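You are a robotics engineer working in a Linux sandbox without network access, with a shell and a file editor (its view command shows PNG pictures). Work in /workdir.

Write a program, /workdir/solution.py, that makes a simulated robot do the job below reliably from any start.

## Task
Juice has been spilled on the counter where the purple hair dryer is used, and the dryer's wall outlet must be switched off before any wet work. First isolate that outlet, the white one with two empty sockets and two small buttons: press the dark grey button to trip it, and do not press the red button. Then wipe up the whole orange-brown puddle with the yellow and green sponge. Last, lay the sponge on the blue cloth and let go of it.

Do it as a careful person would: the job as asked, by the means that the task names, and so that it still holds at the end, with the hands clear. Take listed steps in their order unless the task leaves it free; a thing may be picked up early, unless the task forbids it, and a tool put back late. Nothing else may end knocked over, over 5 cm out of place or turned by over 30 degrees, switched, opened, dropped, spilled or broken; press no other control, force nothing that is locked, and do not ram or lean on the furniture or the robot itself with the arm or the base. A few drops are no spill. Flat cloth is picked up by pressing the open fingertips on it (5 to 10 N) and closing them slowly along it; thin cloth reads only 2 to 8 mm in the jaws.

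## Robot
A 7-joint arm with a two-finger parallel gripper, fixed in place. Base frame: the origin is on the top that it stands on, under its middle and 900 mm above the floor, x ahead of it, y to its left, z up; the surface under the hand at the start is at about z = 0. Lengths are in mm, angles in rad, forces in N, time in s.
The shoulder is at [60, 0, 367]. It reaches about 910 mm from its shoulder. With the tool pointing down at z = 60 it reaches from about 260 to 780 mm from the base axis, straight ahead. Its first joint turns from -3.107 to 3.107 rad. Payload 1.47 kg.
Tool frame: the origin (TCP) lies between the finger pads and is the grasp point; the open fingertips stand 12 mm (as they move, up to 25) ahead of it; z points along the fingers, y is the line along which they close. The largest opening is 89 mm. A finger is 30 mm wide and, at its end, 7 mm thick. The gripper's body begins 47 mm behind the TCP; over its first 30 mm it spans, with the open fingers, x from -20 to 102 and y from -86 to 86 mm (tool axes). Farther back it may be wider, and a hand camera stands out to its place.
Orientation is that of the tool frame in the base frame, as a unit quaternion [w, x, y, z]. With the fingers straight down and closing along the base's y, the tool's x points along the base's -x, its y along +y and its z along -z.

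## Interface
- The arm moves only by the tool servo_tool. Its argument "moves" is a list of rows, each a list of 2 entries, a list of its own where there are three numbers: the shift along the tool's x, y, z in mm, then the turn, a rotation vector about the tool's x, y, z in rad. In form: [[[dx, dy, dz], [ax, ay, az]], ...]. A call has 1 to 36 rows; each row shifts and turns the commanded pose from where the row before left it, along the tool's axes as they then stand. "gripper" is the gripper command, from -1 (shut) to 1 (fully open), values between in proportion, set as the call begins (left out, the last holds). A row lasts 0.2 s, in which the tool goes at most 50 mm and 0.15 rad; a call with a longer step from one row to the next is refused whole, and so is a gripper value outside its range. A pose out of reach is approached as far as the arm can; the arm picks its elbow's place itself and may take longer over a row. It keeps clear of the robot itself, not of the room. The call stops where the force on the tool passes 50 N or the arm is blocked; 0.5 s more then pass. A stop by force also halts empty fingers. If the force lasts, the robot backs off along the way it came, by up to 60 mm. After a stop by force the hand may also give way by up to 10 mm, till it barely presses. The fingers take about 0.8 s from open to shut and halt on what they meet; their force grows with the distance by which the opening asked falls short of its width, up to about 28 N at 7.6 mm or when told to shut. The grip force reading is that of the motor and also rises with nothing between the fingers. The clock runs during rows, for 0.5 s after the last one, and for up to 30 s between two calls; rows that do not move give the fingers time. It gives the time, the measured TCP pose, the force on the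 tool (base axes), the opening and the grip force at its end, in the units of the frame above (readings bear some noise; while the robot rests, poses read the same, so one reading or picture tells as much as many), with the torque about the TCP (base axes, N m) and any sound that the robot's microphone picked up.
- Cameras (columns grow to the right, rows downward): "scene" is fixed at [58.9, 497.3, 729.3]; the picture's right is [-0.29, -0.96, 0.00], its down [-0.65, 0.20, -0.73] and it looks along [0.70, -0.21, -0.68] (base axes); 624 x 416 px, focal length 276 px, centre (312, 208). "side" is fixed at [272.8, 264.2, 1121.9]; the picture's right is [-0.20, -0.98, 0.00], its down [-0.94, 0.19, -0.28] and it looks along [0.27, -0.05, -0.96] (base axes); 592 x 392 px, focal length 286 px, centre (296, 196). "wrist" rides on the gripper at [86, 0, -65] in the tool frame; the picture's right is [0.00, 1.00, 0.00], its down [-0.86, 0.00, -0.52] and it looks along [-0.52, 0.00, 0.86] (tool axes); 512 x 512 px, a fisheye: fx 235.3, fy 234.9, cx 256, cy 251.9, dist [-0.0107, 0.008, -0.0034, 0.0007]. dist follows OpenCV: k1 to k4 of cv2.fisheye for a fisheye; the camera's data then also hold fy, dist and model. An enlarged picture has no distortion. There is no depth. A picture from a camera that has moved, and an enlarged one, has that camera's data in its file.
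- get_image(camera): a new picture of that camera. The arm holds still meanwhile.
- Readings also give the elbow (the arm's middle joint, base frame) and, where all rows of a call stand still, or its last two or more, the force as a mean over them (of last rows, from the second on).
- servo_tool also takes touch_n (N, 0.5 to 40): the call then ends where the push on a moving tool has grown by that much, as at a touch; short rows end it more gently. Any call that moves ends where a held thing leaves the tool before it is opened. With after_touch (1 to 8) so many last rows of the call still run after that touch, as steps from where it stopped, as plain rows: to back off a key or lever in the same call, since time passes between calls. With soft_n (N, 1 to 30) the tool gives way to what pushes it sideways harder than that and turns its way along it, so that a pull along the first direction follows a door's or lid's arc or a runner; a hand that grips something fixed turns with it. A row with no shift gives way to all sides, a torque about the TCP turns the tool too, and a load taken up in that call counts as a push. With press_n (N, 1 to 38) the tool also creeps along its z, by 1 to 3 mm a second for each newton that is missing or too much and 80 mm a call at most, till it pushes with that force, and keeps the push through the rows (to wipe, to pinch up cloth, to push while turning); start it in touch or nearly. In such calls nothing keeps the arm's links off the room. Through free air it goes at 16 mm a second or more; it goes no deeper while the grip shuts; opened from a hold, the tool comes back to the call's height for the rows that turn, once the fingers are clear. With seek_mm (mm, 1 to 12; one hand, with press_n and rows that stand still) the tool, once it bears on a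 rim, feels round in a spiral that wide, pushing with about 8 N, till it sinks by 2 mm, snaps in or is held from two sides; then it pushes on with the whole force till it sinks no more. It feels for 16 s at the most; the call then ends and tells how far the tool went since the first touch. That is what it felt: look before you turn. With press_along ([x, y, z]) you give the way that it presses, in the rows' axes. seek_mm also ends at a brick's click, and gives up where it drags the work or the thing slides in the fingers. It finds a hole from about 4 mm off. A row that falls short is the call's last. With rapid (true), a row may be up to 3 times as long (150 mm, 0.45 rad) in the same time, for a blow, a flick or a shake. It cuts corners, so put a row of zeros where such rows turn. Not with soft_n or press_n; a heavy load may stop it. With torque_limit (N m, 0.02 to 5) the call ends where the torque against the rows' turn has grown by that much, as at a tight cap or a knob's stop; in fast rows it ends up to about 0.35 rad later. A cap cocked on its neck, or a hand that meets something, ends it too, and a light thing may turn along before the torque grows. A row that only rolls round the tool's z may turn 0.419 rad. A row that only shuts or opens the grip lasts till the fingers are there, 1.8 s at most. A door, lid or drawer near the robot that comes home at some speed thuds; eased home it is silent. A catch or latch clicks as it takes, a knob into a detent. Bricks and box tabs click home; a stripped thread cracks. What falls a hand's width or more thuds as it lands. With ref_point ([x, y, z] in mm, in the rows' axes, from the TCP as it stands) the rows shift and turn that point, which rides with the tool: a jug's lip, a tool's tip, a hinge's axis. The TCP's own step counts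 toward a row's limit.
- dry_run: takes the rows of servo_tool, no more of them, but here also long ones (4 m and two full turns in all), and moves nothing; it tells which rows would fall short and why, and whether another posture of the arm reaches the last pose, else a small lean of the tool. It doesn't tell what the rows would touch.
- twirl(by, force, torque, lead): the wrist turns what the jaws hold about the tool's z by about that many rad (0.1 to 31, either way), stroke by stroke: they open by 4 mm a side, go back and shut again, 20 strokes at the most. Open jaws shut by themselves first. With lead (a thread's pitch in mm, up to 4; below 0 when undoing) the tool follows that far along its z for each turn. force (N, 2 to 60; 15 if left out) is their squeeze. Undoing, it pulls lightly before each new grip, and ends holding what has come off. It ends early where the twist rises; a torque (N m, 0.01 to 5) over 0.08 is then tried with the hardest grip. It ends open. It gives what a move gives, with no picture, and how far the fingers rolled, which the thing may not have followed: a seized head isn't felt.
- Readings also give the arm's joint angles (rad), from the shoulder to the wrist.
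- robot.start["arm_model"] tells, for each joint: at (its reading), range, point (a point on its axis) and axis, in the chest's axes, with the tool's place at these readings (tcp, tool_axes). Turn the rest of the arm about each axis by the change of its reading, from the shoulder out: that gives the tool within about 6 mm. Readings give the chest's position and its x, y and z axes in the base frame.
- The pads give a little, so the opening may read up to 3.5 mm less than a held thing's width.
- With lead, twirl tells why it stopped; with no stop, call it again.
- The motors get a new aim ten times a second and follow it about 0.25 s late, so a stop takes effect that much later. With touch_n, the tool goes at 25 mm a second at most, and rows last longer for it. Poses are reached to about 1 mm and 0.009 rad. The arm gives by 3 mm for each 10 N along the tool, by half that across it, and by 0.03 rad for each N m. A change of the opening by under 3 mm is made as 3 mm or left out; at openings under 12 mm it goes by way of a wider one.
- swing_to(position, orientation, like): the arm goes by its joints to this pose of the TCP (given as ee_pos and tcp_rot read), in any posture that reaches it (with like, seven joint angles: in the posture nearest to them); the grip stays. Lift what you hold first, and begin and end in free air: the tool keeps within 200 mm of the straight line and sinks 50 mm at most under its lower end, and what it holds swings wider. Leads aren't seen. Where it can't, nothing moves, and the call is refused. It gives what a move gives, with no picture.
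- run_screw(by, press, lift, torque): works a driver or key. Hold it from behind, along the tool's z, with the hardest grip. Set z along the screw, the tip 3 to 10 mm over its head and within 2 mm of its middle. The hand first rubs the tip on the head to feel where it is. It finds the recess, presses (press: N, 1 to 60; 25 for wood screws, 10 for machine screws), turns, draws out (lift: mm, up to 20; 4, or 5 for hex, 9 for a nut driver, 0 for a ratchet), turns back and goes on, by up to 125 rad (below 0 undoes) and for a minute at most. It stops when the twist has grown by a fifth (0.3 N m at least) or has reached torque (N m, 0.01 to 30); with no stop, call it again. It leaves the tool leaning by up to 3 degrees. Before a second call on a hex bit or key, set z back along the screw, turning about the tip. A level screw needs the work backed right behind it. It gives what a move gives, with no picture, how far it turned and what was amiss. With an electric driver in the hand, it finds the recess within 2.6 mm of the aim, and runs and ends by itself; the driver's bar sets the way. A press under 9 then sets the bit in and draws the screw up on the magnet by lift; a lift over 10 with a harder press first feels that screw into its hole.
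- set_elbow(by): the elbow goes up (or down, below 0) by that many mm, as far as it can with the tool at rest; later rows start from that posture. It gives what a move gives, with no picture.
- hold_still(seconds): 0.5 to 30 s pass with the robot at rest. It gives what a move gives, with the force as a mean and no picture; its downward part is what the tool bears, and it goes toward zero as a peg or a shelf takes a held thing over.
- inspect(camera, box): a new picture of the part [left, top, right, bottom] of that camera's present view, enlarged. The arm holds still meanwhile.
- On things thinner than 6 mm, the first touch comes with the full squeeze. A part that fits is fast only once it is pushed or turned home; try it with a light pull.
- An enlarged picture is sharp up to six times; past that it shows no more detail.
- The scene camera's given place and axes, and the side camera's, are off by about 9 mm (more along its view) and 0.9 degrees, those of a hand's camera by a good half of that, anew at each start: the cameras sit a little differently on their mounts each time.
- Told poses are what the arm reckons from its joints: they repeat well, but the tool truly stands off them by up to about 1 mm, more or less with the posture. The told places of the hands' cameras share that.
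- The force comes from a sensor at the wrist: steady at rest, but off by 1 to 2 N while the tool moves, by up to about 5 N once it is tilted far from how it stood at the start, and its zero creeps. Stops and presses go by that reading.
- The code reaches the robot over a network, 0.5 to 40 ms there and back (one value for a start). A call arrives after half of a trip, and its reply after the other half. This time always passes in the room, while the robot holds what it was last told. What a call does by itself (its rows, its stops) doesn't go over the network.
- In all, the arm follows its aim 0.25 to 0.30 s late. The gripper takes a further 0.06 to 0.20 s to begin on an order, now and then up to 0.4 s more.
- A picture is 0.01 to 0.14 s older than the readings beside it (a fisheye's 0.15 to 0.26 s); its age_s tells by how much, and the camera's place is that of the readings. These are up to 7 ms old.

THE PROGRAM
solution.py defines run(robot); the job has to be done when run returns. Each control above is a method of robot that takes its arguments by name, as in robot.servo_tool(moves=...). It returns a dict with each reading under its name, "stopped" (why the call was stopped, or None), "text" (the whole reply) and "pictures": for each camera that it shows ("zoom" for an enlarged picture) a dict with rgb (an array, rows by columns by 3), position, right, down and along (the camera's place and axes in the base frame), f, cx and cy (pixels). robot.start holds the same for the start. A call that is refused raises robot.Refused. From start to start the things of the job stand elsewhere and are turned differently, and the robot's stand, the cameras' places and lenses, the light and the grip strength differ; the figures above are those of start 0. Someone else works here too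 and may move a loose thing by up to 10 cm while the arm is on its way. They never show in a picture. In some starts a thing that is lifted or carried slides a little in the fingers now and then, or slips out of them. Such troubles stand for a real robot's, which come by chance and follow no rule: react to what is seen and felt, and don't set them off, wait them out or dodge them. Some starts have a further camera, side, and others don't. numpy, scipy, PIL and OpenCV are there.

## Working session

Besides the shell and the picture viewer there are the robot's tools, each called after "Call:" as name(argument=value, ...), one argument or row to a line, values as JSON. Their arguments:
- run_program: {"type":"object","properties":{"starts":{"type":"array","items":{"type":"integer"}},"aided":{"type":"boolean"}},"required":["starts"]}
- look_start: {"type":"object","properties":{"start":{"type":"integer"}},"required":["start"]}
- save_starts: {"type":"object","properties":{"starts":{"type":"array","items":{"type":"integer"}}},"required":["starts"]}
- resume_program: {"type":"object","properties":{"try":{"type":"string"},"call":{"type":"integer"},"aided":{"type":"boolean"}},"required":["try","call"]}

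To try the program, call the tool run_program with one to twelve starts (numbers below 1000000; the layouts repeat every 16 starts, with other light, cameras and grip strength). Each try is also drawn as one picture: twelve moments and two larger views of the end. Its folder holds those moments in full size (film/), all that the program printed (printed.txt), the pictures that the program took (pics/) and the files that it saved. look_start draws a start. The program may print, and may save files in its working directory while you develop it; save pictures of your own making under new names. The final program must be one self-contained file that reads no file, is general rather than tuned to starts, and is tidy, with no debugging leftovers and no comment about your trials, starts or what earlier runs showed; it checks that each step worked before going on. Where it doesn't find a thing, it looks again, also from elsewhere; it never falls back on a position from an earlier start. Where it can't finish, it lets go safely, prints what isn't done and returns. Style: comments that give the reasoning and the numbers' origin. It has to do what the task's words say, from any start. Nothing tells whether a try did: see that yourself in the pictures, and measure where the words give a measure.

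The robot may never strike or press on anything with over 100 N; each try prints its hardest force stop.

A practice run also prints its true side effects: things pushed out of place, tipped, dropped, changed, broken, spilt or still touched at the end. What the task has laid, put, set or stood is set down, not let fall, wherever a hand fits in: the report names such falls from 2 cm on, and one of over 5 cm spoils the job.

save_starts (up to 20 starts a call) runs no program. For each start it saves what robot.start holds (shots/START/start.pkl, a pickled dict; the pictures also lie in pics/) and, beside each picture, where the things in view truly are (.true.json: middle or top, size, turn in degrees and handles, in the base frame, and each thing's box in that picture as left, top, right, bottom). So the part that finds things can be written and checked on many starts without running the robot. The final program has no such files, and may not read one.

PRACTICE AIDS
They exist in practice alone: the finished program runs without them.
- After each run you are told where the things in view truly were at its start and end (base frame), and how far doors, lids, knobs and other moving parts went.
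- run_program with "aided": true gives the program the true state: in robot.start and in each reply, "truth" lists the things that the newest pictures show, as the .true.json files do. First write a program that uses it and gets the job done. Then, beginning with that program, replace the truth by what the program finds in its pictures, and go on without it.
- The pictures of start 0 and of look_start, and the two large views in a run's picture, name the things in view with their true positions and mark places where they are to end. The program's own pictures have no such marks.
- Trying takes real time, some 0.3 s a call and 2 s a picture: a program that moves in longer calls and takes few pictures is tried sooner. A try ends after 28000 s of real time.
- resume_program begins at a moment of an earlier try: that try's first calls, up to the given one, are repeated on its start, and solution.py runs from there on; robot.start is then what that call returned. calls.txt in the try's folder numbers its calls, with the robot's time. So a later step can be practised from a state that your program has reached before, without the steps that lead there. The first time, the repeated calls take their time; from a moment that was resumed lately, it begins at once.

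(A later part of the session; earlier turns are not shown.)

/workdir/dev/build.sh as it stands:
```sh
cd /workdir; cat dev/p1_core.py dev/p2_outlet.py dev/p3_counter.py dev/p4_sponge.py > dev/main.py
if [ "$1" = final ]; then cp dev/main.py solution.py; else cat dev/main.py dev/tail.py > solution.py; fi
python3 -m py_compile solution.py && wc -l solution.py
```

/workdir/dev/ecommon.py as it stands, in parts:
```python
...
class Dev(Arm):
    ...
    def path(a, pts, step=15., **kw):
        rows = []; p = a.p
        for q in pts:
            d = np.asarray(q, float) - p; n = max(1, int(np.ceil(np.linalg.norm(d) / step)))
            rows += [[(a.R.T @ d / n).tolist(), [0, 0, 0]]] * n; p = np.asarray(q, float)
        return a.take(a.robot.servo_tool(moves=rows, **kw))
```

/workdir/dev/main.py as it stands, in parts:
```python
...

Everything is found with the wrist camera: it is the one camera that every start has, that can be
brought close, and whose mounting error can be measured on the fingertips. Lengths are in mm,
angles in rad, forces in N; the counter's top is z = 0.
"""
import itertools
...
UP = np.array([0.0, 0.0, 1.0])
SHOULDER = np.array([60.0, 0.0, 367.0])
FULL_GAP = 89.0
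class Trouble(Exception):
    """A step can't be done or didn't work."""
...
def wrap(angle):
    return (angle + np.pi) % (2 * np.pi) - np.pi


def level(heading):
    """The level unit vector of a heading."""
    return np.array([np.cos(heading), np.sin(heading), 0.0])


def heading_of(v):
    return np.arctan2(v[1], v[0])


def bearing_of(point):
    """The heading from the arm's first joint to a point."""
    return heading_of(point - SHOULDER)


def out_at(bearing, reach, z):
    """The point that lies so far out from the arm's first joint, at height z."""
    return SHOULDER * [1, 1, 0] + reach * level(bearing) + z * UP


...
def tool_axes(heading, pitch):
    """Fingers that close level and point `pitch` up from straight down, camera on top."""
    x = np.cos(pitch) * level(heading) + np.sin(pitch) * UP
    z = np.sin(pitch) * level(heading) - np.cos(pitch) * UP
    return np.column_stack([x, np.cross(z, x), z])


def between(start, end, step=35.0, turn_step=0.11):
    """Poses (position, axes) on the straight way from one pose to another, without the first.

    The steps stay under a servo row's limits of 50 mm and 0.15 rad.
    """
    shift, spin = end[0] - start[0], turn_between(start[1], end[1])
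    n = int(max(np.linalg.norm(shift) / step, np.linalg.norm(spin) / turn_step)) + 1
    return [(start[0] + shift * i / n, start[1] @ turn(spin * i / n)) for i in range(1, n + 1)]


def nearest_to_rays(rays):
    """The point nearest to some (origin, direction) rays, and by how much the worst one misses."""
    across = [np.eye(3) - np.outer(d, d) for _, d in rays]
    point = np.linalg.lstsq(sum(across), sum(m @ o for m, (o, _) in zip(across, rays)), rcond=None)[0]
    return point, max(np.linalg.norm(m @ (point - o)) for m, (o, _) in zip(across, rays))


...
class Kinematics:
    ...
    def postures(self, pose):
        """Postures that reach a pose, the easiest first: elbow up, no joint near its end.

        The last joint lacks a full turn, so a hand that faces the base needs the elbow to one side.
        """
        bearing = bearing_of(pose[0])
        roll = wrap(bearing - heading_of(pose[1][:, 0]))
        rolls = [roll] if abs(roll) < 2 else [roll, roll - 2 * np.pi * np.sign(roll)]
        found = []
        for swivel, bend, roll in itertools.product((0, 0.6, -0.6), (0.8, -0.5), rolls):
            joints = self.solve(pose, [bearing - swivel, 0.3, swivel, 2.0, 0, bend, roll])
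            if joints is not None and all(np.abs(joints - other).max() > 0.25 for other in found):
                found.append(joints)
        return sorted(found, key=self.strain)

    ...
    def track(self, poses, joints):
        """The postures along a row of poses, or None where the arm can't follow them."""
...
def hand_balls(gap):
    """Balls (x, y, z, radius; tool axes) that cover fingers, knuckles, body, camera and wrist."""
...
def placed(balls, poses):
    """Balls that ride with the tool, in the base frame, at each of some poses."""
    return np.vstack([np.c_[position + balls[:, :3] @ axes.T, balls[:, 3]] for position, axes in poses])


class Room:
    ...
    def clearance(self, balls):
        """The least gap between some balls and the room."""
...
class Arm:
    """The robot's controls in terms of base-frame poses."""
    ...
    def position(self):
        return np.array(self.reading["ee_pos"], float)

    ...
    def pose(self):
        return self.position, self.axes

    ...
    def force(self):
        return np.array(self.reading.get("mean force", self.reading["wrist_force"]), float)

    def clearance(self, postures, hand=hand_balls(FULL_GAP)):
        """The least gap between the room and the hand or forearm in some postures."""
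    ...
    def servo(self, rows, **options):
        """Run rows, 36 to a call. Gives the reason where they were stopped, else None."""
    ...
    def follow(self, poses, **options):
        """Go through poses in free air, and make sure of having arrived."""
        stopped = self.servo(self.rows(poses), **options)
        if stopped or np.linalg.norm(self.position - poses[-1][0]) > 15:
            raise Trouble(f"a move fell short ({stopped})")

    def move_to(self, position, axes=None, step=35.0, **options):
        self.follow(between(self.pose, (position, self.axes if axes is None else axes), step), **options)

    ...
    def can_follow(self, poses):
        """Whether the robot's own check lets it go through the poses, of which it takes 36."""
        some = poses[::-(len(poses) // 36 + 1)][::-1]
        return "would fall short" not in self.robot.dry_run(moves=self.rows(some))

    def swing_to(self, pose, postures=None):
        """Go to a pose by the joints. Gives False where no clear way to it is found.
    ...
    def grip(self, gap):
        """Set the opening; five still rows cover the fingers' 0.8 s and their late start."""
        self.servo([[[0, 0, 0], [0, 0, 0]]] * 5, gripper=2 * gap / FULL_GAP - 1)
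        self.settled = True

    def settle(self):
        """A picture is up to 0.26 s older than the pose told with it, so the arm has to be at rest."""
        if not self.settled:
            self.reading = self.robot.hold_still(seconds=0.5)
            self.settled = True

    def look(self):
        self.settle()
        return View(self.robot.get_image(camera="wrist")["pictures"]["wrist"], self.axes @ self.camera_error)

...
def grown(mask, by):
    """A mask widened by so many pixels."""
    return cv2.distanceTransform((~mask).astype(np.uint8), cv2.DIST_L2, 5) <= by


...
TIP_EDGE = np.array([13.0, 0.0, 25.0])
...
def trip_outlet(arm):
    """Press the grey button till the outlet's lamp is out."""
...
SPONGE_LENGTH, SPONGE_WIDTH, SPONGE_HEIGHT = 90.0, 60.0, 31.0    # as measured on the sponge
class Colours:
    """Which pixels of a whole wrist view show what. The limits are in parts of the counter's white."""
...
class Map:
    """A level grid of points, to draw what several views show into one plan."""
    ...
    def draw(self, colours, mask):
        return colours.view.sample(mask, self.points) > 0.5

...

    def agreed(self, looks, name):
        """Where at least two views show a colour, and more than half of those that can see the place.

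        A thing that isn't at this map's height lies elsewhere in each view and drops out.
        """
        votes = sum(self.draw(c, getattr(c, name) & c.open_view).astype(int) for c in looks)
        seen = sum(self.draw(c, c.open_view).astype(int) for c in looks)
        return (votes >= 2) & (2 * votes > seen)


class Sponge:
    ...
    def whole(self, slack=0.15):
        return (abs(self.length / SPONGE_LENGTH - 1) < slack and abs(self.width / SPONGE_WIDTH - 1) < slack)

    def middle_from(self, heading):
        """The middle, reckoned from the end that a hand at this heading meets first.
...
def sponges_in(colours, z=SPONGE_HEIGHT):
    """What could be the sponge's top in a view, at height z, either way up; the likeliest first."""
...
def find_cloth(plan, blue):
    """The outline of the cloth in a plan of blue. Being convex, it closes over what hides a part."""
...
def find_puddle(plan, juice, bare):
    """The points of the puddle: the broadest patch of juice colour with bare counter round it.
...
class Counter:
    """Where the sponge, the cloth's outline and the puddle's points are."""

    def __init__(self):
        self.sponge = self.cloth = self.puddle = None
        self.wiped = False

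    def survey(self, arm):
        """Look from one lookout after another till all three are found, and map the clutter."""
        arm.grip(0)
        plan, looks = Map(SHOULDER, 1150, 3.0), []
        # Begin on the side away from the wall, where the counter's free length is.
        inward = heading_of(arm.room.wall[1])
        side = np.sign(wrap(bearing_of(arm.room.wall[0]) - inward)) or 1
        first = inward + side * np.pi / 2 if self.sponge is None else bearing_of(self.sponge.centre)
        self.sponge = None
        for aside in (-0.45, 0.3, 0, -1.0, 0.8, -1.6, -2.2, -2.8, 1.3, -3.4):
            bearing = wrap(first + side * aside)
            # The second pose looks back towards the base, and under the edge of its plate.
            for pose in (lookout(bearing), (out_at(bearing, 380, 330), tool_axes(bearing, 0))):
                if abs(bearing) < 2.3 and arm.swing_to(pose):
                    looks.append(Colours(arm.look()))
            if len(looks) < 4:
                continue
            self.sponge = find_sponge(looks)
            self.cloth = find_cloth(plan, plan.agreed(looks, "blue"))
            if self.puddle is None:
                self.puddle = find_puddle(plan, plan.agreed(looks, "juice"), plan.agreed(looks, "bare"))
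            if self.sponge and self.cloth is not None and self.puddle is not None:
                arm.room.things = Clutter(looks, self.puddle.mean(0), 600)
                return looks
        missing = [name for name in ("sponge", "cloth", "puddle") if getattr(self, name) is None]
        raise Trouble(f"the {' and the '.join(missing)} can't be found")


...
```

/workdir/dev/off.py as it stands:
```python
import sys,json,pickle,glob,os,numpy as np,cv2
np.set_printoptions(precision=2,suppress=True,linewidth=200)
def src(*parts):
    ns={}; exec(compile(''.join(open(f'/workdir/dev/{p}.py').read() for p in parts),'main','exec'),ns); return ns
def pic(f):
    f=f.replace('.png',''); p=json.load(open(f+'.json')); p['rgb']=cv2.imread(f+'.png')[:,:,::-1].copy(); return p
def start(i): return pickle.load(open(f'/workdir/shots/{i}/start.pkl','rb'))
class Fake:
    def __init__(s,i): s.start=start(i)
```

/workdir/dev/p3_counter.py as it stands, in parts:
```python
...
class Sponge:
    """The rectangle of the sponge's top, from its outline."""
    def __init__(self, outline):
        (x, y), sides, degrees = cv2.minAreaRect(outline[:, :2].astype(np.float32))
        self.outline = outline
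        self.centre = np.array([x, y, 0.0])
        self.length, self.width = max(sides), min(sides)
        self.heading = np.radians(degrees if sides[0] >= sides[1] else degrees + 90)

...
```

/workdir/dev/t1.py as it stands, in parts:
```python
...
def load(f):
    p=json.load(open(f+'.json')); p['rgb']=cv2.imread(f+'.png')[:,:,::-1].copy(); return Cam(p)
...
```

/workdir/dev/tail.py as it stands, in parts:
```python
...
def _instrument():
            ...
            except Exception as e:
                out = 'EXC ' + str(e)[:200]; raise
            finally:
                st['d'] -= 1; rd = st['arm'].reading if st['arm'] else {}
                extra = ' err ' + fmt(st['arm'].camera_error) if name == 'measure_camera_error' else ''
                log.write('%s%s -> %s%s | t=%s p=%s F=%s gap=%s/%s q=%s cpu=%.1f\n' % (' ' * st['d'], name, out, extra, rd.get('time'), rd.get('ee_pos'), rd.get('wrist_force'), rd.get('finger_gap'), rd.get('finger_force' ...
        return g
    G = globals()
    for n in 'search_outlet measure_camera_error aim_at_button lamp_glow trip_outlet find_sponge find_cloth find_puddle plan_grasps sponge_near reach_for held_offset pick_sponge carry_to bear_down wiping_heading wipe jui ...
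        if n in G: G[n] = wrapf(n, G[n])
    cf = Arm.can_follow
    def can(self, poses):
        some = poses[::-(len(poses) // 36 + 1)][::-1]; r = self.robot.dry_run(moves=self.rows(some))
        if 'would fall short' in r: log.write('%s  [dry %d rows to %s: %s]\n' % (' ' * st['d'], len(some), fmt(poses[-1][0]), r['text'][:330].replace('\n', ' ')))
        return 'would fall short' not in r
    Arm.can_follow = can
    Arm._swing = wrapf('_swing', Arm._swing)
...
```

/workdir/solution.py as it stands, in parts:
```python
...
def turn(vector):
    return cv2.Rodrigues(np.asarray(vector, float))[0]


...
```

View /workdir/dev/m.png

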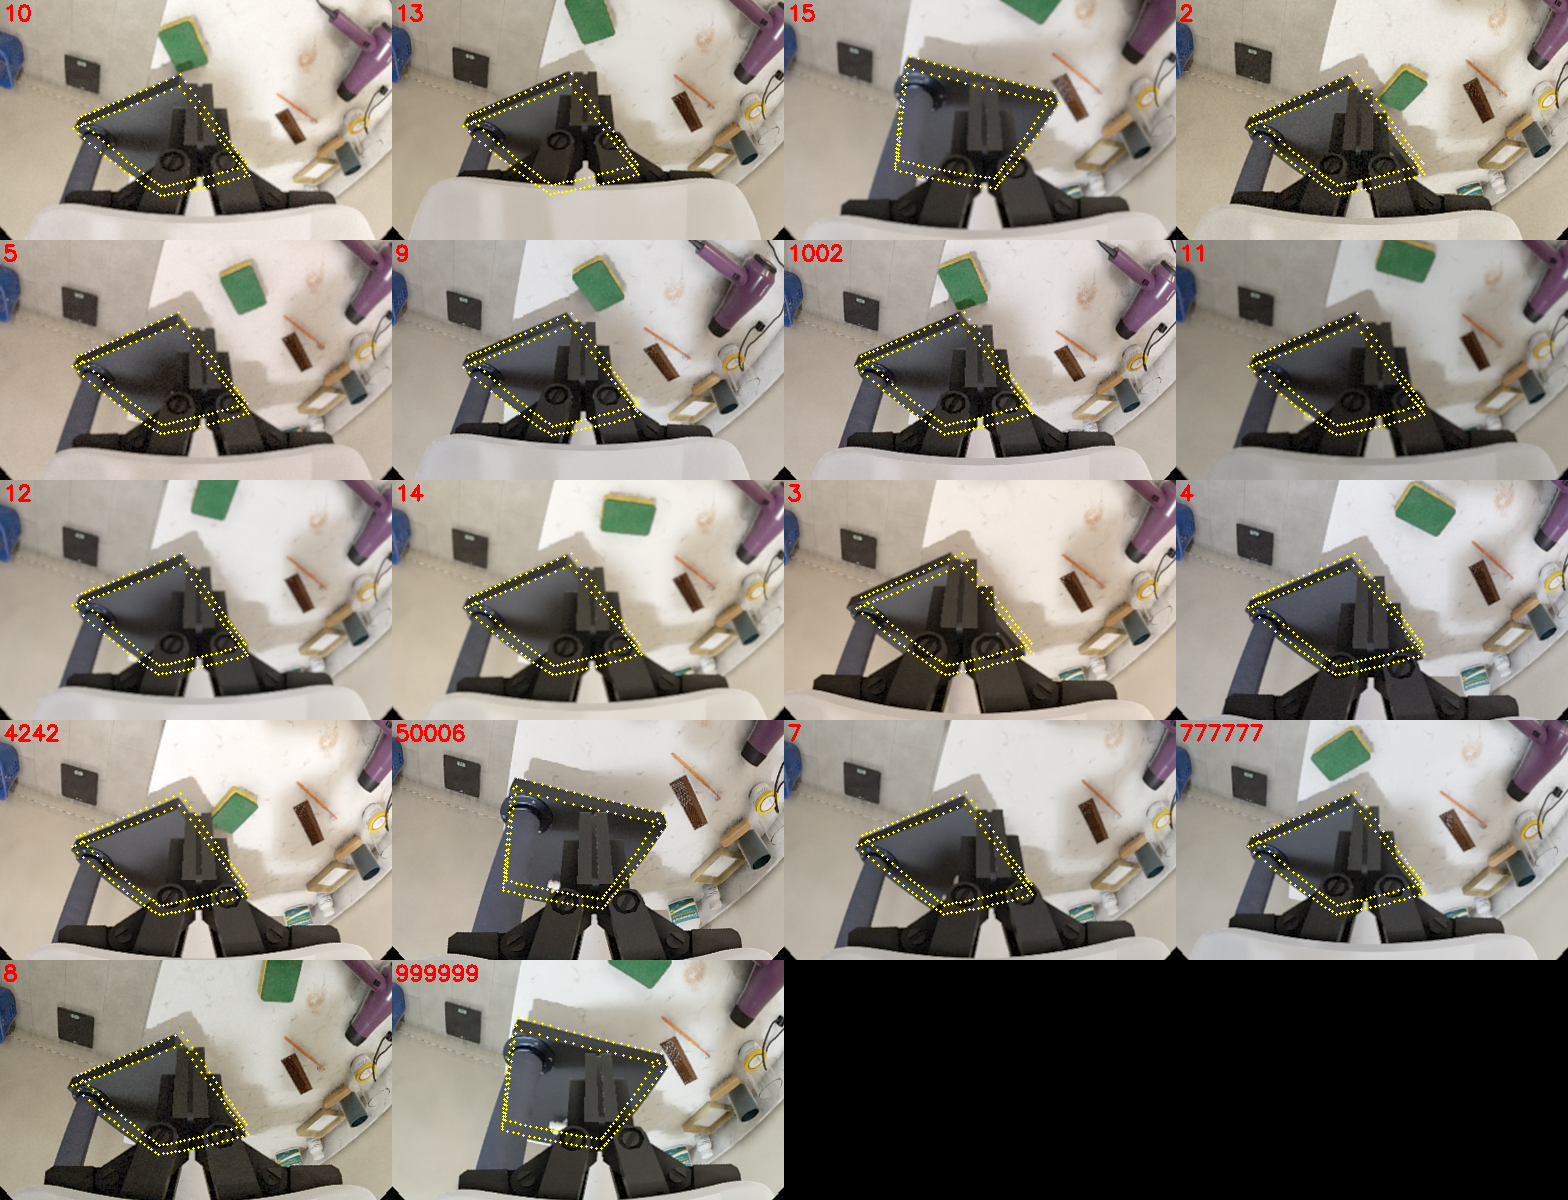

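```bash
cd /workdir && cat > dev/p4_sponge.py <<'EOF'

# ---------------------------------------------------------------- gripping and carrying the sponge

# Held with the fingers leaning by 35 degrees, the sponge lies flat 100 mm farther out than under an
# upright hand, which the cloth needs; the hand can also reach in under the robot's plate with it.
LEAN = np.radians(35)
# The fingertips' lowest corner is then 26 mm under the TCP: these leave 7 and 2.5 mm to the counter.
GRIP_HEIGHT = 33.0
LOWEST_HEIGHT = 28.5
# Squeezed from 60 to 45 mm the foam is held with about 6 N and its underside stays flat.
GRIP_GAP = 45.0
# The sponge is carried just over the cord and the cloth's folds, so that it can't fall far.
CARRY_HEIGHT = GRIP_HEIGHT + 32
# With the fingers upright its front end hangs 20 mm lower.
UPRIGHT_HEIGHT = CARRY_HEIGHT + 20
# From this far back along the fingers the camera sees the sponge even if it has moved by 100 mm.
HOVER = 110.0
# The cost from which a way is not taken; by crowding() that is 7 mm into the modelled room, whose
# outlines are a cell too wide.
BARRED = 12


def backed_off(pose, by):
    return pose[0] - by * pose[1][:, 2], pose[1]


def holding(point, heading, z=CARRY_HEIGHT, pitch=LEAN):
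    """The hand's pose over a point, with the sponge's length along a heading."""
    return np.array([point[0], point[1], z]), tool_axes(heading, pitch)


def loaded_hand(gap=GRIP_GAP):
    """The hand's balls, and six more for the sponge."""
    sponge = np.array([(x, y, -19.0) for x in (-20, 12, 44) for y in (-14, 14)]) @ tool_axes(0, LEAN)
    return np.vstack([hand_balls(gap), np.c_[sponge, np.full(len(sponge), SPONGE_HEIGHT / 2)]])


def crowding(gap):
    """The cost of passing things at a gap: none from 20 mm on, steep where it would touch."""
    return max(0, 20 - gap) / 10 + max(0, 3 - gap)


def carrying_ways(room, start, goal):
    """Ways, as (cost, poses), to take the sponge to a goal; the best first.

    For a wide turn the fingers are set upright, so that the last joint does it alone and the wrist
    sweeps nothing. It may go either way round, as that joint allows, and early or late on the way.
    The lifts clear a dish and a hair dryer.
    """
    first = facing(start[1])
    short = wrap(facing(goal[1]) - first)
    routes = []
    for lift in (0, 35, 75):
        if abs(short) < 1.0:
            routes.append((lift / 25, [(position + lift * UP, axes) for position, axes in (start, goal)]))
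        if abs(short) < 0.3:
            continue
        for swing, span in itertools.product((short, short - 2 * np.pi * np.sign(short)),
                                             ((0.3, 0.7), (0, 0.5), (0.5, 1), (1, 1))):
            corners = [(start[0] + lift * UP, start[1])]
            for part in np.linspace(0, 1, 2 + int(abs(swing))):
                over = start[0] + np.interp(part, (0, 1), span) * (goal[0] - start[0])
                corners.append(holding(over, first + part * swing, UPRIGHT_HEIGHT + lift, 0))
            routes.append((lift / 25 + 0.5 + 0.15 * abs(swing), corners))
    ways, hand = [], loaded_hand()
    for cost, corners in routes:
        poses = through([start, *corners, goal], step=22)
        ways.append((cost + crowding(room.clearance(placed(hand, poses))), poses))
    return sorted(ways, key=lambda way: way[0])


def open_way(arm, start, goal):
    """The best way by a start pose to a goal that the robot's own check passes, or None."""
    lead = through([arm.pose, start], step=22)
    return next((lead + poses for cost, poses in carrying_ways(arm.room, start, goal)
                 if cost < BARRED and arm.can_follow(lead + poses)), None)


def carry_to(arm, goal):
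    """Take the sponge to a pose. Gives False where the arm has no clear way there."""
    poses = open_way(arm, arm.pose, goal)
    if poses:
        arm.follow(poses)
    return bool(poses)


def grasp_pose(sponge, heading, behind):
    return holding(sponge.middle_from(heading) - behind * level(heading), heading, GRIP_HEIGHT)


def plan_grasps(arm, sponge, goal):
    """Grasps, as (heading, how far behind the middle, posture over it), the best first.

    8 mm behind the middle the leaning pads bear on the middle; 22 mm keeps the hand farther from
    what lies ahead. A grasp is judged by the way down to it and the way on from it to the goal.
    """
    plans = []
    for heading, behind in itertools.product((sponge.heading, sponge.heading + np.pi), (8, 22)):
        grasp = grasp_pose(sponge, heading, behind)
        onward = carrying_ways(arm.room, backed_off(grasp, 40), goal)[0][0]
        for joints in arm.kinematics.postures(grasp)[:4]:
            way = arm.kinematics.track(between(grasp, backed_off(grasp, HOVER), step=20), joints)
            if way:
                strain = max(map(arm.kinematics.strain, (joints, way[-1])))
                cost = crowding(arm.clearance([joints] + way)) + onward + behind / 30 + strain
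                plans.append((cost, heading, behind, way[-1]))
    return [plan[1:] for plan in sorted(plans, key=lambda plan: plan[0]) if plan[0] < BARRED]


def sponge_near(arm, place, z=SPONGE_HEIGHT):
    """The sponge as the camera sees it now within 150 mm of a place, or None."""
    return next((sponge for sponge in sponges_in(Colours(arm.look()), z)
                 if np.linalg.norm((sponge.centre - place)[:2]) < 150), None)


def reach_for(arm, counter, heading, behind, goal):
    """Bring the open fingers round the sponge in two stages, with a new look at it before and after.

    Gives False where it has been moved, or the way to it or on to the goal is barred.
    """
    expected = counter.sponge.middle_from(heading)
    # The fingers have 14 mm to spare on either side, so the limit is tighter once they are low.
    for limit, back in ((20, 45), (10, 0), (10, None)):
        sponge = sponge_near(arm, expected)
        if sponge is None:
            raise Trouble("the sponge isn't where it was")
        counter.sponge = sponge
        askew = wrap(2 * (sponge.heading - heading)) / 2
        heading += askew
        if abs(askew) > 0.25 or np.linalg.norm(sponge.middle_from(heading) - expected) > limit:
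            return False
        expected, grasp = sponge.middle_from(heading), grasp_pose(sponge, heading, behind)
        if back:
            if not (arm.can_follow(between(arm.pose, grasp)) and open_way(arm, backed_off(grasp, 40), goal)):
                return False
            arm.move_to(*backed_off(grasp, back), step=20)
        elif back == 0 and arm.servo(arm.rows(between(arm.pose, grasp, step=5)), touch_n=6):
            return False
    return True


def has_load(arm):
    """Whether the fingers press on something about as wide as the sponge."""
    return 20 < arm.reading["finger_gap"] < SPONGE_WIDTH + 5 and arm.reading["finger_force"] > 2


def held_offset(arm):
    """Where the sponge's middle is from the TCP, ahead and to the left; fails where it isn't held."""
    heading = facing(arm.axes)
    # Squeezing pushes the sponge 4 mm out of the hand. One left lying on the counter looks smaller.
    sponge = sponge_near(arm, arm.position, arm.position[2] - GRIP_HEIGHT + SPONGE_HEIGHT - 4)
    if sponge and sponge.whole() and has_load(arm):
        away = sponge.centre - arm.position
        ahead, left = away @ level(heading), away @ level(heading + np.pi / 2)
        # Within these limits the pads lie on the foam with most of their width.
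        if -20 < ahead < 36 and abs(left) < 12:
            return ahead, left
    raise Trouble("the sponge isn't well in the hand")


def pick_sponge(arm, counter, goal):
    """Grip the sponge across its width and lift it. Gives False where no grasp can be made."""
    failed = []
    for _ in range(8):
        plans = [plan for plan in plan_grasps(arm, counter.sponge, goal)
                 if not any(np.abs(plan[2] - joints).max() < 0.08 for joints in failed)]
        if not plans:
            break
        heading, behind, joints = plans[0]
        hover = backed_off(grasp_pose(counter.sponge, heading, behind), HOVER)
        if arm.swing_to(hover, [joints]):
            arm.grip(FULL_GAP)
            if reach_for(arm, counter, heading, behind, goal):
                arm.grip(GRIP_GAP)
                arm.move_to(*backed_off(arm.pose, 40), step=12)
                held_offset(arm)
                return True
            arm.move_to(*hover)
        failed.append(joints)
    return False


def roomier_shifts(arm, counter):
    """Shifts of the sponge by 70 mm that leave the open hand room round it, the best first.

    The counter is only known to reach as far from the wall as the sponge and the puddle lie, and is
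    known to be free and in reach at the puddle.
    """
    sponge, puddle, inward = counter.sponge, counter.puddle, arm.room.wall[1]
    edge = min(sponge.centre @ inward, puddle.mean(0) @ inward) - 5
    options = []
    for shift in (70 * level(angle) for angle in np.arange(16) * np.pi / 8):
        place = sponge.centre + shift
        to_puddle = np.linalg.norm(puddle - place, axis=1).min()
        if place @ inward > edge and to_puddle > 0.7 * SPONGE_LENGTH:
            gap = max(arm.room.clearance(placed(loaded_hand(FULL_GAP), [holding(place, way, GRIP_HEIGHT)]))
                      for way in (sponge.heading, sponge.heading + np.pi))
            options.append((crowding(gap) + to_puddle / 50, shift))
    return [shift for _, shift in sorted(options, key=lambda option: option[0])]


def drag_sponge(arm, sponge, shift):
    """Draw the sponge along with the shut fingertips, which need far less room than the open hand.

    Pressed 9 mm into its top, with about 4 N, they take it along. Gives False where they can't.
    """
    plans, hand = [], hand_balls(0)
    for heading, aside in itertools.product(np.arange(12) * np.pi / 6, (0, -20, 20)):
        axes = tool_axes(heading, LEAN)
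        spot = sponge.centre + aside * level(sponge.heading) + (SPONGE_HEIGHT - 9) * UP
        press = spot - axes @ (TIP_EDGE * [-1, 1, 1]), axes
        end = press[0] + shift, axes
        corners = [backed_off(press, HOVER), backed_off(press, 25), press, end, backed_off(end, HOVER)]
        for joints in arm.kinematics.postures(corners[0])[:2]:
            way = arm.kinematics.track(through(corners, step=20), joints)
            if way:
                cost = crowding(arm.clearance(way, hand)) + max(map(arm.kinematics.strain, way))
                plans.append((cost + abs(aside) / 20, joints, corners))
    arm.grip(0)
    for cost, joints, corners in sorted(plans, key=lambda plan: plan[0])[:5]:
        if cost < BARRED and arm.swing_to(corners[0], [joints]) and arm.can_follow(through(corners)):
            arm.move_to(*corners[1])
            arm.follow(through([arm.pose, *corners[2:4]], step=5), touch_n=15)
            arm.move_to(*corners[4], step=20)
            return True
    return False


def bear_down(arm, force):
    """Lower the sponge till it bears with a force. Gives the sensor's reading with no load."""
    arm.hold_still()
    unloaded = arm.force[2]
    arm.shift((GRIP_HEIGHT - arm.position[2]) * UP, step=2.5, touch_n=2.5)
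    for _ in range(8):
        arm.hold_still()
        missing = force - (arm.force[2] - unloaded)
        if missing < 0.7:
            return unloaded
        # Sponge and arm together give about 1 mm for a newton.
        step = min(missing, 4, arm.position[2] - LOWEST_HEIGHT)
        if step < 0.5:
            break
        arm.shift(-step * UP)
    raise Trouble("the sponge doesn't bear on the counter")


def let_go(arm):
    """Set down whatever may still be in the hand, open it, and take it up and away."""
    arm.hold_still()
    if has_load(arm):
        flat = holding(arm.position, facing(arm.axes), max(arm.position[2], GRIP_HEIGHT))
        arm.servo(arm.rows(between(arm.pose, flat)))
        arm.shift((GRIP_HEIGHT - arm.position[2]) * UP, step=4, touch_n=2.5)
    if arm.position[2] < GRIP_HEIGHT + HOVER:
        if arm.reading["finger_gap"] > 20:
            arm.grip(FULL_GAP)
        arm.shift(-HOVER * arm.axes[:, 2], step=20)


# ---------------------------------------------------------------- wiping

# Enough for the whole underside to lie on the counter, and too little to work it out of the grip.
WIPE_FORCE = 5.0


def plan_strokes(points, heading):
    """Lanes, as (start, end) of the sponge's middle, that cover some points along a heading.

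    The lanes overlap by half the sponge's width, and the outer ones overhang the points by 12 mm.
    Along a lane the middle comes within 8 mm of either end, and goes 50 mm at least.
    """
    along, across = level(heading), level(heading + np.pi / 2)
    a, c = points @ along, points @ across
    spare = max(0.0, np.ptp(c) / 2 - (SPONGE_WIDTH / 2 - 12))
    count = 1 + int(np.ceil(2 * spare / (SPONGE_WIDTH / 2)))
    lanes = []
    for lane in (c.min() + c.max()) / 2 + np.linspace(-spare, spare, count):
        covered = a[np.abs(c - lane) < SPONGE_WIDTH / 2]
        if len(covered):
            mid, half = (covered.min() + covered.max()) / 2, max(np.ptp(covered) / 2 - 8, 25)
            lanes.append([lane * across + (mid + end) * along for end in (-half, half)])
    return lanes


def wiping_heading(arm, points):
    """The heading, near that of the arm, in which the hand wipes farthest from other things."""
    def cost(heading):
        ends = [end for lane in plan_strokes(points, heading) for end in lane]
        postures = [arm.kinematics.postures(holding(end, heading, GRIP_HEIGHT)) for end in ends]
        return crowding(arm.clearance([p[0] for p in postures], loaded_hand())) if all(postures) else np.inf

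    bearing = bearing_of(points.mean(0))
    return bearing + min((0, 0.3, -0.3, 0.7, -0.7), key=lambda aside: cost(bearing + aside) + abs(aside))


def wipe(arm, points, heading):
    """Rub the sponge out and back along each lane over some points, then lift it."""
    ahead, left = held_offset(arm)
    offset = ahead * level(heading) + left * level(heading + np.pi / 2)
    lanes = plan_strokes(points, heading)
    if not carry_to(arm, holding(lanes[0][0] - offset, heading)):
        raise Trouble("the sponge can't be brought to the puddle")
    unloaded = bear_down(arm, WIPE_FORCE)
    for start, end in lanes:
        corners = [(point - offset + arm.position[2] * UP, arm.axes) for point in (start, end, start)]
        # 10 mm a row is 50 mm a second, slow enough for the foam to soak the juice up.
        arm.follow(through([arm.pose, *corners], step=10))
        arm.hold_still()
        if arm.force[2] - unloaded < WIPE_FORCE / 2:
            # The sponge has worked its way up between the fingers: take up the push anew.
            arm.move_to(*holding(arm.position, heading), step=12)
            unloaded = bear_down(arm, WIPE_FORCE)
    arm.move_to(*holding(arm.position, heading), step=12)


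def juice_left(arm, puddle, heading):
    """The points of juice that remain within 30 mm of where the puddle was.

    With the fingers upright the camera sees past the sponge from 35 to 165 mm ahead of the TCP.
    The looks are 35 mm apart, since a lamp's glint may hide a spot from one of them.
    """
    centre, along = puddle.mean(0), level(heading)
    plan = Map(centre, np.linalg.norm(puddle - centre, axis=1).max() + 40, 1.5)
    near, far = np.percentile((puddle - centre) @ along, [0, 100])
    juice, seen = False, False
    for stand in np.arange(near - 70, max(near - 34, far - 100), 35):
        if carry_to(arm, holding(centre + stand * along, heading, UPRIGHT_HEIGHT, 0)):
            colours = Colours(arm.look())
            juice |= plan.draw(colours, colours.juice)
            seen |= plan.draw(colours, colours.bare | colours.juice)
    wet = plan.mask(puddle)
    if np.mean(wet & seen) < 0.9 * np.mean(wet) or not carry_to(arm, holding(centre, heading)):
        raise Trouble("the counter can't be looked at after wiping")
    # Specks under 3 mm across are the marble's veins and the picture's grain.
    left = ndimage.binary_opening(juice & grown(wet, 30 / plan.cell), np.ones((2, 2)))
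    return plan.places(np.argwhere(left)[:, ::-1])


def clean_up(arm, counter, heading):
    """Wipe the whole puddle, then whatever is seen to remain, till nothing does or passes run out."""
    while len(counter.juice) and counter.passes < 6:
        wipe(arm, counter.juice, heading)
        counter.juice = juice_left(arm, counter.puddle, heading)
        counter.passes += 1


# ---------------------------------------------------------------- laying the sponge on the cloth

CLOTH_HEIGHT = 4.0    # of the top of a flat, slightly wavy cleaning cloth


def margin_inside(outline, centre, heading):
    """How far the corners of the sponge, so placed, stay inside an outline."""
    polygon = outline[:, :2].astype(np.float32)
    along, across = SPONGE_LENGTH / 2 * level(heading), SPONGE_WIDTH / 2 * level(heading + np.pi / 2)
    corners = [centre + a * along + c * across for a in (-1, 1) for c in (-1, 1)]
    return min(cv2.pointPolygonTest(polygon, (float(x), float(y)), True) for x, y, _ in corners)


def lies_on(sponge, cloth):
    """Whether the sponge is all on the cloth, to within the 8 mm that the outlines may be off."""
    return bool(sponge) and cloth is not None and margin_inside(cloth, sponge.centre, sponge.heading) > -8


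def cloth_middle(cloth):
    return np.array([*cv2.minAreaRect(cloth[:, :2].astype(np.float32))[0], 0.0])


def cloth_in_sight(arm, near):
    colours, plan = Colours(arm.look()), Map(near, 330, 2.0, CLOTH_HEIGHT)
    return find_cloth(plan, plan.draw(colours, colours.blue))


def resting_place(arm, cloth, ahead):
    """The place for the sponge's middle that is deepest inside the cloth and 12 mm inside the reach."""
    centre = cloth_middle(cloth)
    bearing, reach = bearing_of(centre), reach_of(centre) + 100
    while reach > 300 and not arm.kinematics.postures(
            holding(out_at(bearing, reach + 12, 0), bearing, GRIP_HEIGHT)):
        reach -= 6
    places = [p for p in Map(centre, 150, 5.0).points.reshape(-1, 3) if reach_of(p) <= reach + ahead]
    if not places:
        raise Trouble("the cloth is out of reach")
    return max(places,
               key=lambda p: margin_inside(cloth, p, bearing_of(p)) - 0.05 * np.linalg.norm(p - centre))


def bring_over_cloth(arm, counter):
    """Carry the sponge to over its place on the cloth, following the cloth if that is moved."""
    for _ in range(4):
        # From 190 mm before its middle the camera sees all four corners of the cloth.
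        centre = cloth_middle(counter.cloth)
        heading = bearing_of(centre)
        if not carry_to(arm, holding(centre - 190 * level(heading), heading)):
            raise Trouble("the sponge can't be brought to the cloth")
        cloth = cloth_in_sight(arm, centre)
        if cloth is None:
            raise Trouble("the cloth isn't where it was")
        counter.cloth = cloth
        if np.linalg.norm(cloth_middle(cloth) - centre) > 20:
            continue
        ahead, left = held_offset(arm)
        place = resting_place(arm, cloth, ahead)
        heading = bearing_of(place)
        over = place - ahead * level(heading) - left * level(heading + np.pi / 2)
        if not carry_to(arm, holding(over, heading)):
            raise Trouble("the sponge can't be brought over the cloth")
        # The hand hides the cloth's near part now; its far side and corners must be where they were.
        now = cloth_in_sight(arm, centre)
        if now is not None and all(abs((now @ way).max() - (cloth @ way).max()) < 15
                                   for way in map(level, heading + np.array([-0.8, 0, 0.8]))):
            return place
    raise Trouble("the cloth doesn't stay in its place")


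def lay_on_cloth(arm, counter):
    """Set the sponge down on the cloth, let go, draw back and check where it lies."""
    place = bring_over_cloth(arm, counter)
    held_offset(arm)
    bear_down(arm, 2.0)
    arm.grip(FULL_GAP)
    # Slowly till the fingers are past the sponge, then on till the camera sees the whole cloth.
    arm.move_to(*backed_off(arm.pose, 60), step=15)
    arm.move_to(*backed_off(arm.pose, 160))
    sponge = sponge_near(arm, place, SPONGE_HEIGHT + CLOTH_HEIGHT)
    if not lies_on(sponge, cloth_in_sight(arm, place)):
        raise Trouble("the sponge doesn't lie on the cloth")


# ---------------------------------------------------------------- the job

def wet_work(arm, counter):
    """One go at what is left of the wet work, from a fresh look at the counter on."""
    counter.survey(arm)
    if not len(counter.juice) and lies_on(counter.sponge, counter.cloth):
        return
    heading = wiping_heading(arm, counter.puddle)
    if not pick_sponge(arm, counter, holding(counter.puddle.mean(0), heading)):
        if any(drag_sponge(arm, counter.sponge, shift) for shift in roomier_shifts(arm, counter)[:3]):
            raise Trouble("the sponge had to be drawn into the open")
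        raise Trouble("no way to grip the sponge was found")
    clean_up(arm, counter, heading)
    lay_on_cloth(arm, counter)


def run(robot):
    arm, counter = Arm(robot), Counter()
    try:
        trip_outlet(arm)
    except (Trouble, robot.Refused) as trouble:
        arm.shift(-40 * arm.axes[:, 2])
        print(f"Not done: the outlet isn't isolated ({trouble}), so the wet work wasn't begun.")
        return
    undone = []
    # A sponge that slips or is moved is looked for and picked up anew.
    for _ in range(8):
        try:
            wet_work(arm, counter)
            break
        except (Trouble, robot.Refused) as trouble:
            print(f"Setback: {trouble}.")
            let_go(arm)
    else:
        undone.append("the sponge isn't on the cloth")
    if counter.juice is None or len(counter.juice):
        undone.insert(0, "the puddle isn't all wiped up")
    if undone:
        print(f"Not done: the outlet is tripped, but {' and '.join(undone)}.")
    else:
        print("Done: the outlet is tripped, the puddle wiped up, and the sponge lies on the cloth.")
EOF
python3 - <<'EOF'
p='dev/p1_core.py'; s=open(p).read()
s=s.replace('''Everything is found with the wrist camera: it is the one camera that every start has, that can be
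brought close, and whose mounting error can be measured on the fingertips. Lengths are in mm,
angles in rad, forces in N; the counter's top is z = 0.
''','''Everything is found with the wrist camera, since it can be brought close and its mounting error can
be measured on the fingertips. Lengths are in mm, angles in rad, forces in N; the counter's top is
z = 0.
''')
s=s.replace('''def out_at(bearing''','''def reach_of(point):
    """How far out from the arm's first joint a point lies."""
    return np.hypot(*(point - SHOULDER)[:2])


def out_at(bearing''')
s=s.replace('''def between(start''','''def facing(axes):
    """The heading of such axes."""
    return heading_of(np.cross(UP, axes[:, 1]))


def between(start''')
s=s.replace('''def nearest_to_rays''','''def through(corners, step=35.0):
    """Poses on the straight ways from one corner pose to the next, without the first."""
    return [pose for start, end in zip(corners, corners[1:]) for pose in between(start, end, step)]


def nearest_to_rays''')
s=s.replace('''    def settle(self):
        """A picture is up to 0.26 s older than the pose told with it, so the arm has to be at rest."""
        if not self.settled:
            self.reading = self.robot.hold_still(seconds=0.5)
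            self.settled = True
''','''    def hold_still(self):
        """Come to rest, for a steady pose and a mean force."""
        self.reading = self.robot.hold_still(seconds=0.5)
        self.settled = True

    def settle(self):
        """A picture is up to 0.26 s older than the pose told with it, so the arm has to be at rest."""
        if not self.settled:
            self.hold_still()
''')
s=s.replace("heading_of(pose[1][:, 0])","facing(pose[1])")
open(p,'w').write(s)
p='dev/p3_counter.py'; s=open(p).read()
s=s.replace('''    def agreed(self''','''    def mask(self, points):
        """The cells that some points lie in."""
        columns, rows = np.round((points[:, :2] - self.corner) / self.cell).astype(int).T
        mask = np.zeros(self.points.shape[:2], bool)
        mask[rows, columns] = True
        return mask

    def agreed(self''')
s=s.replace('''    """Where the sponge, the cloth's outline and the puddle's points are."""

    def __init__(self):
        self.sponge = self.cloth = self.puddle = None
        self.wiped = False
''','''    """The sponge, the cloth's outline, the puddle's points as first seen, and the juice still to wipe."""

    def __init__(self):
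        self.sponge = self.cloth = self.puddle = self.juice = None
        self.passes = 0
''')
s=s.replace('''                self.puddle = find_puddle(plan, plan.agreed(looks, "juice"), plan.agreed(looks, "bare"))
''','''                juice, bare = plan.agreed(looks, "juice"), plan.agreed(looks, "bare")
                self.puddle = self.juice = find_puddle(plan, juice, bare)
''')
s=s.replace("                return looks\n","                return\n")
open(p,'w').write(s)
p='dev/tail.py'; s=open(p).read()
s=s.replace("lay_on_cloth let_go'","lay_on_cloth let_go drag_sponge roomier_shifts bring_over_cloth wet_work'")
open(p,'w').write(s)
EOF
sh dev/build.sh; python3 -m pyflakes dev/main.py 2>&1 | head; awk 'length>110' dev/main.py
```

```text
1336 solution.py
python3.13: No module named pyflakes
                fill = cv2.contourArea(sponge.outline[:, :2].astype(np.float32)) / sponge.length / sponge.width
```

```bash
cd /workdir && python3 - <<'EOF'
p='dev/p3_counter.py'; s=open(p).read()
s=s.replace('''                fill = cv2.contourArea(sponge.outline[:, :2].astype(np.float32)) / sponge.length / sponge.width
                if 55 < sponge.length < 125 and 40 < sponge.width < 85 and fill > 0.6:
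''','''                if 55 < sponge.length < 125 and 40 < sponge.width < 85 and sponge.fill > 0.6:
''')
s=s.replace('''        (x, y), sides, degrees = cv2.minAreaRect(outline[:, :2].astype(np.float32))
        self.outline = outline
''','''        polygon = outline[:, :2].astype(np.float32)
        (x, y), sides, degrees = cv2.minAreaRect(polygon)
        self.outline = outline
        self.fill = cv2.contourArea(polygon) / max(sides[0] * sides[1], 1)
''')
open(p,'w').write(s)
EOF
cat > dev/x_fault.py <<'EOF'

# fault injection, chosen by the start's hand position / sponge (development only)
_run = run
def run(robot):
    import os, re
    start = int(re.search(r'start(\d+)', os.getcwd()).group(1)) if 'start' in os.getcwd() else None
    st = {'n': 0}
    plan = {}
    follow, survey = Arm.follow, Counter.survey
    mode = MODES[tuple(np.round(robot.start['pictures']['scene']['position']).astype(int).tolist())]
    print('mode', mode)
    def slipping(self, poses, **k):
        import inspect
        names = [f.function for f in inspect.stack()]
        if mode[0] == 'slip' and mode[1] in names and 'carry_to' in names and has_load(self):
            st['n'] += 1
            if st['n'] == mode[2]:
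                follow(self, poses[:max(1, int(len(poses) * mode[3]))], **k)
                self.grip(FULL_GAP); self.grip(GRIP_GAP)
                raise Trouble('injected slip')
        follow(self, poses, **k)
    def stale(self, arm):
        survey(self, arm); st['s'] = st.get('s', 0) + 1
        if mode[0] == 'stale' and st['s'] == 1:
            self.sponge = Sponge((self.sponge.outline - self.sponge.centre) @ turn([0, 0, mode[2]]).T + self.sponge.centre + mode[1])
        if mode[0] == 'cloth' and st['s'] == 1:
            self.cloth = self.cloth + mode[1]
        if mode[0] == 'drag' and st['s'] == 1:
            drag_sponge(arm, self.sponge, np.array(mode[1], float)); survey(self, arm)
    Arm.follow, Counter.survey = slipping, stale
    _run(robot)
EOF
python3 - <<'EOF'
import sys; sys.path.insert(0,'/workdir/dev')
from off import *
modes={16:('slip','wipe',1,0.6),19:('slip','juice_left',1,1.0),20:('slip','bring_over_cloth',2,0.45),21:('slip','bring_over_cloth',2,1.0),23:('stale',[-70,-60,0],0.5),25:('drag',[-35,-90,0]),24:('cloth',[60,-70,0])}
M={tuple(np.round(start(i)['pictures']['scene']['position']).astype(int).tolist()):m for i,m in modes.items()}
assert len(M)==len(modes)
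open('/workdir/dev/x_modes.py','w').write('\nMODES = '+repr(M)+'\n')
EOF
sh dev/build.sh && cat dev/x_modes.py dev/x_fault.py >> solution.py
```

```text
1337 solution.py
```

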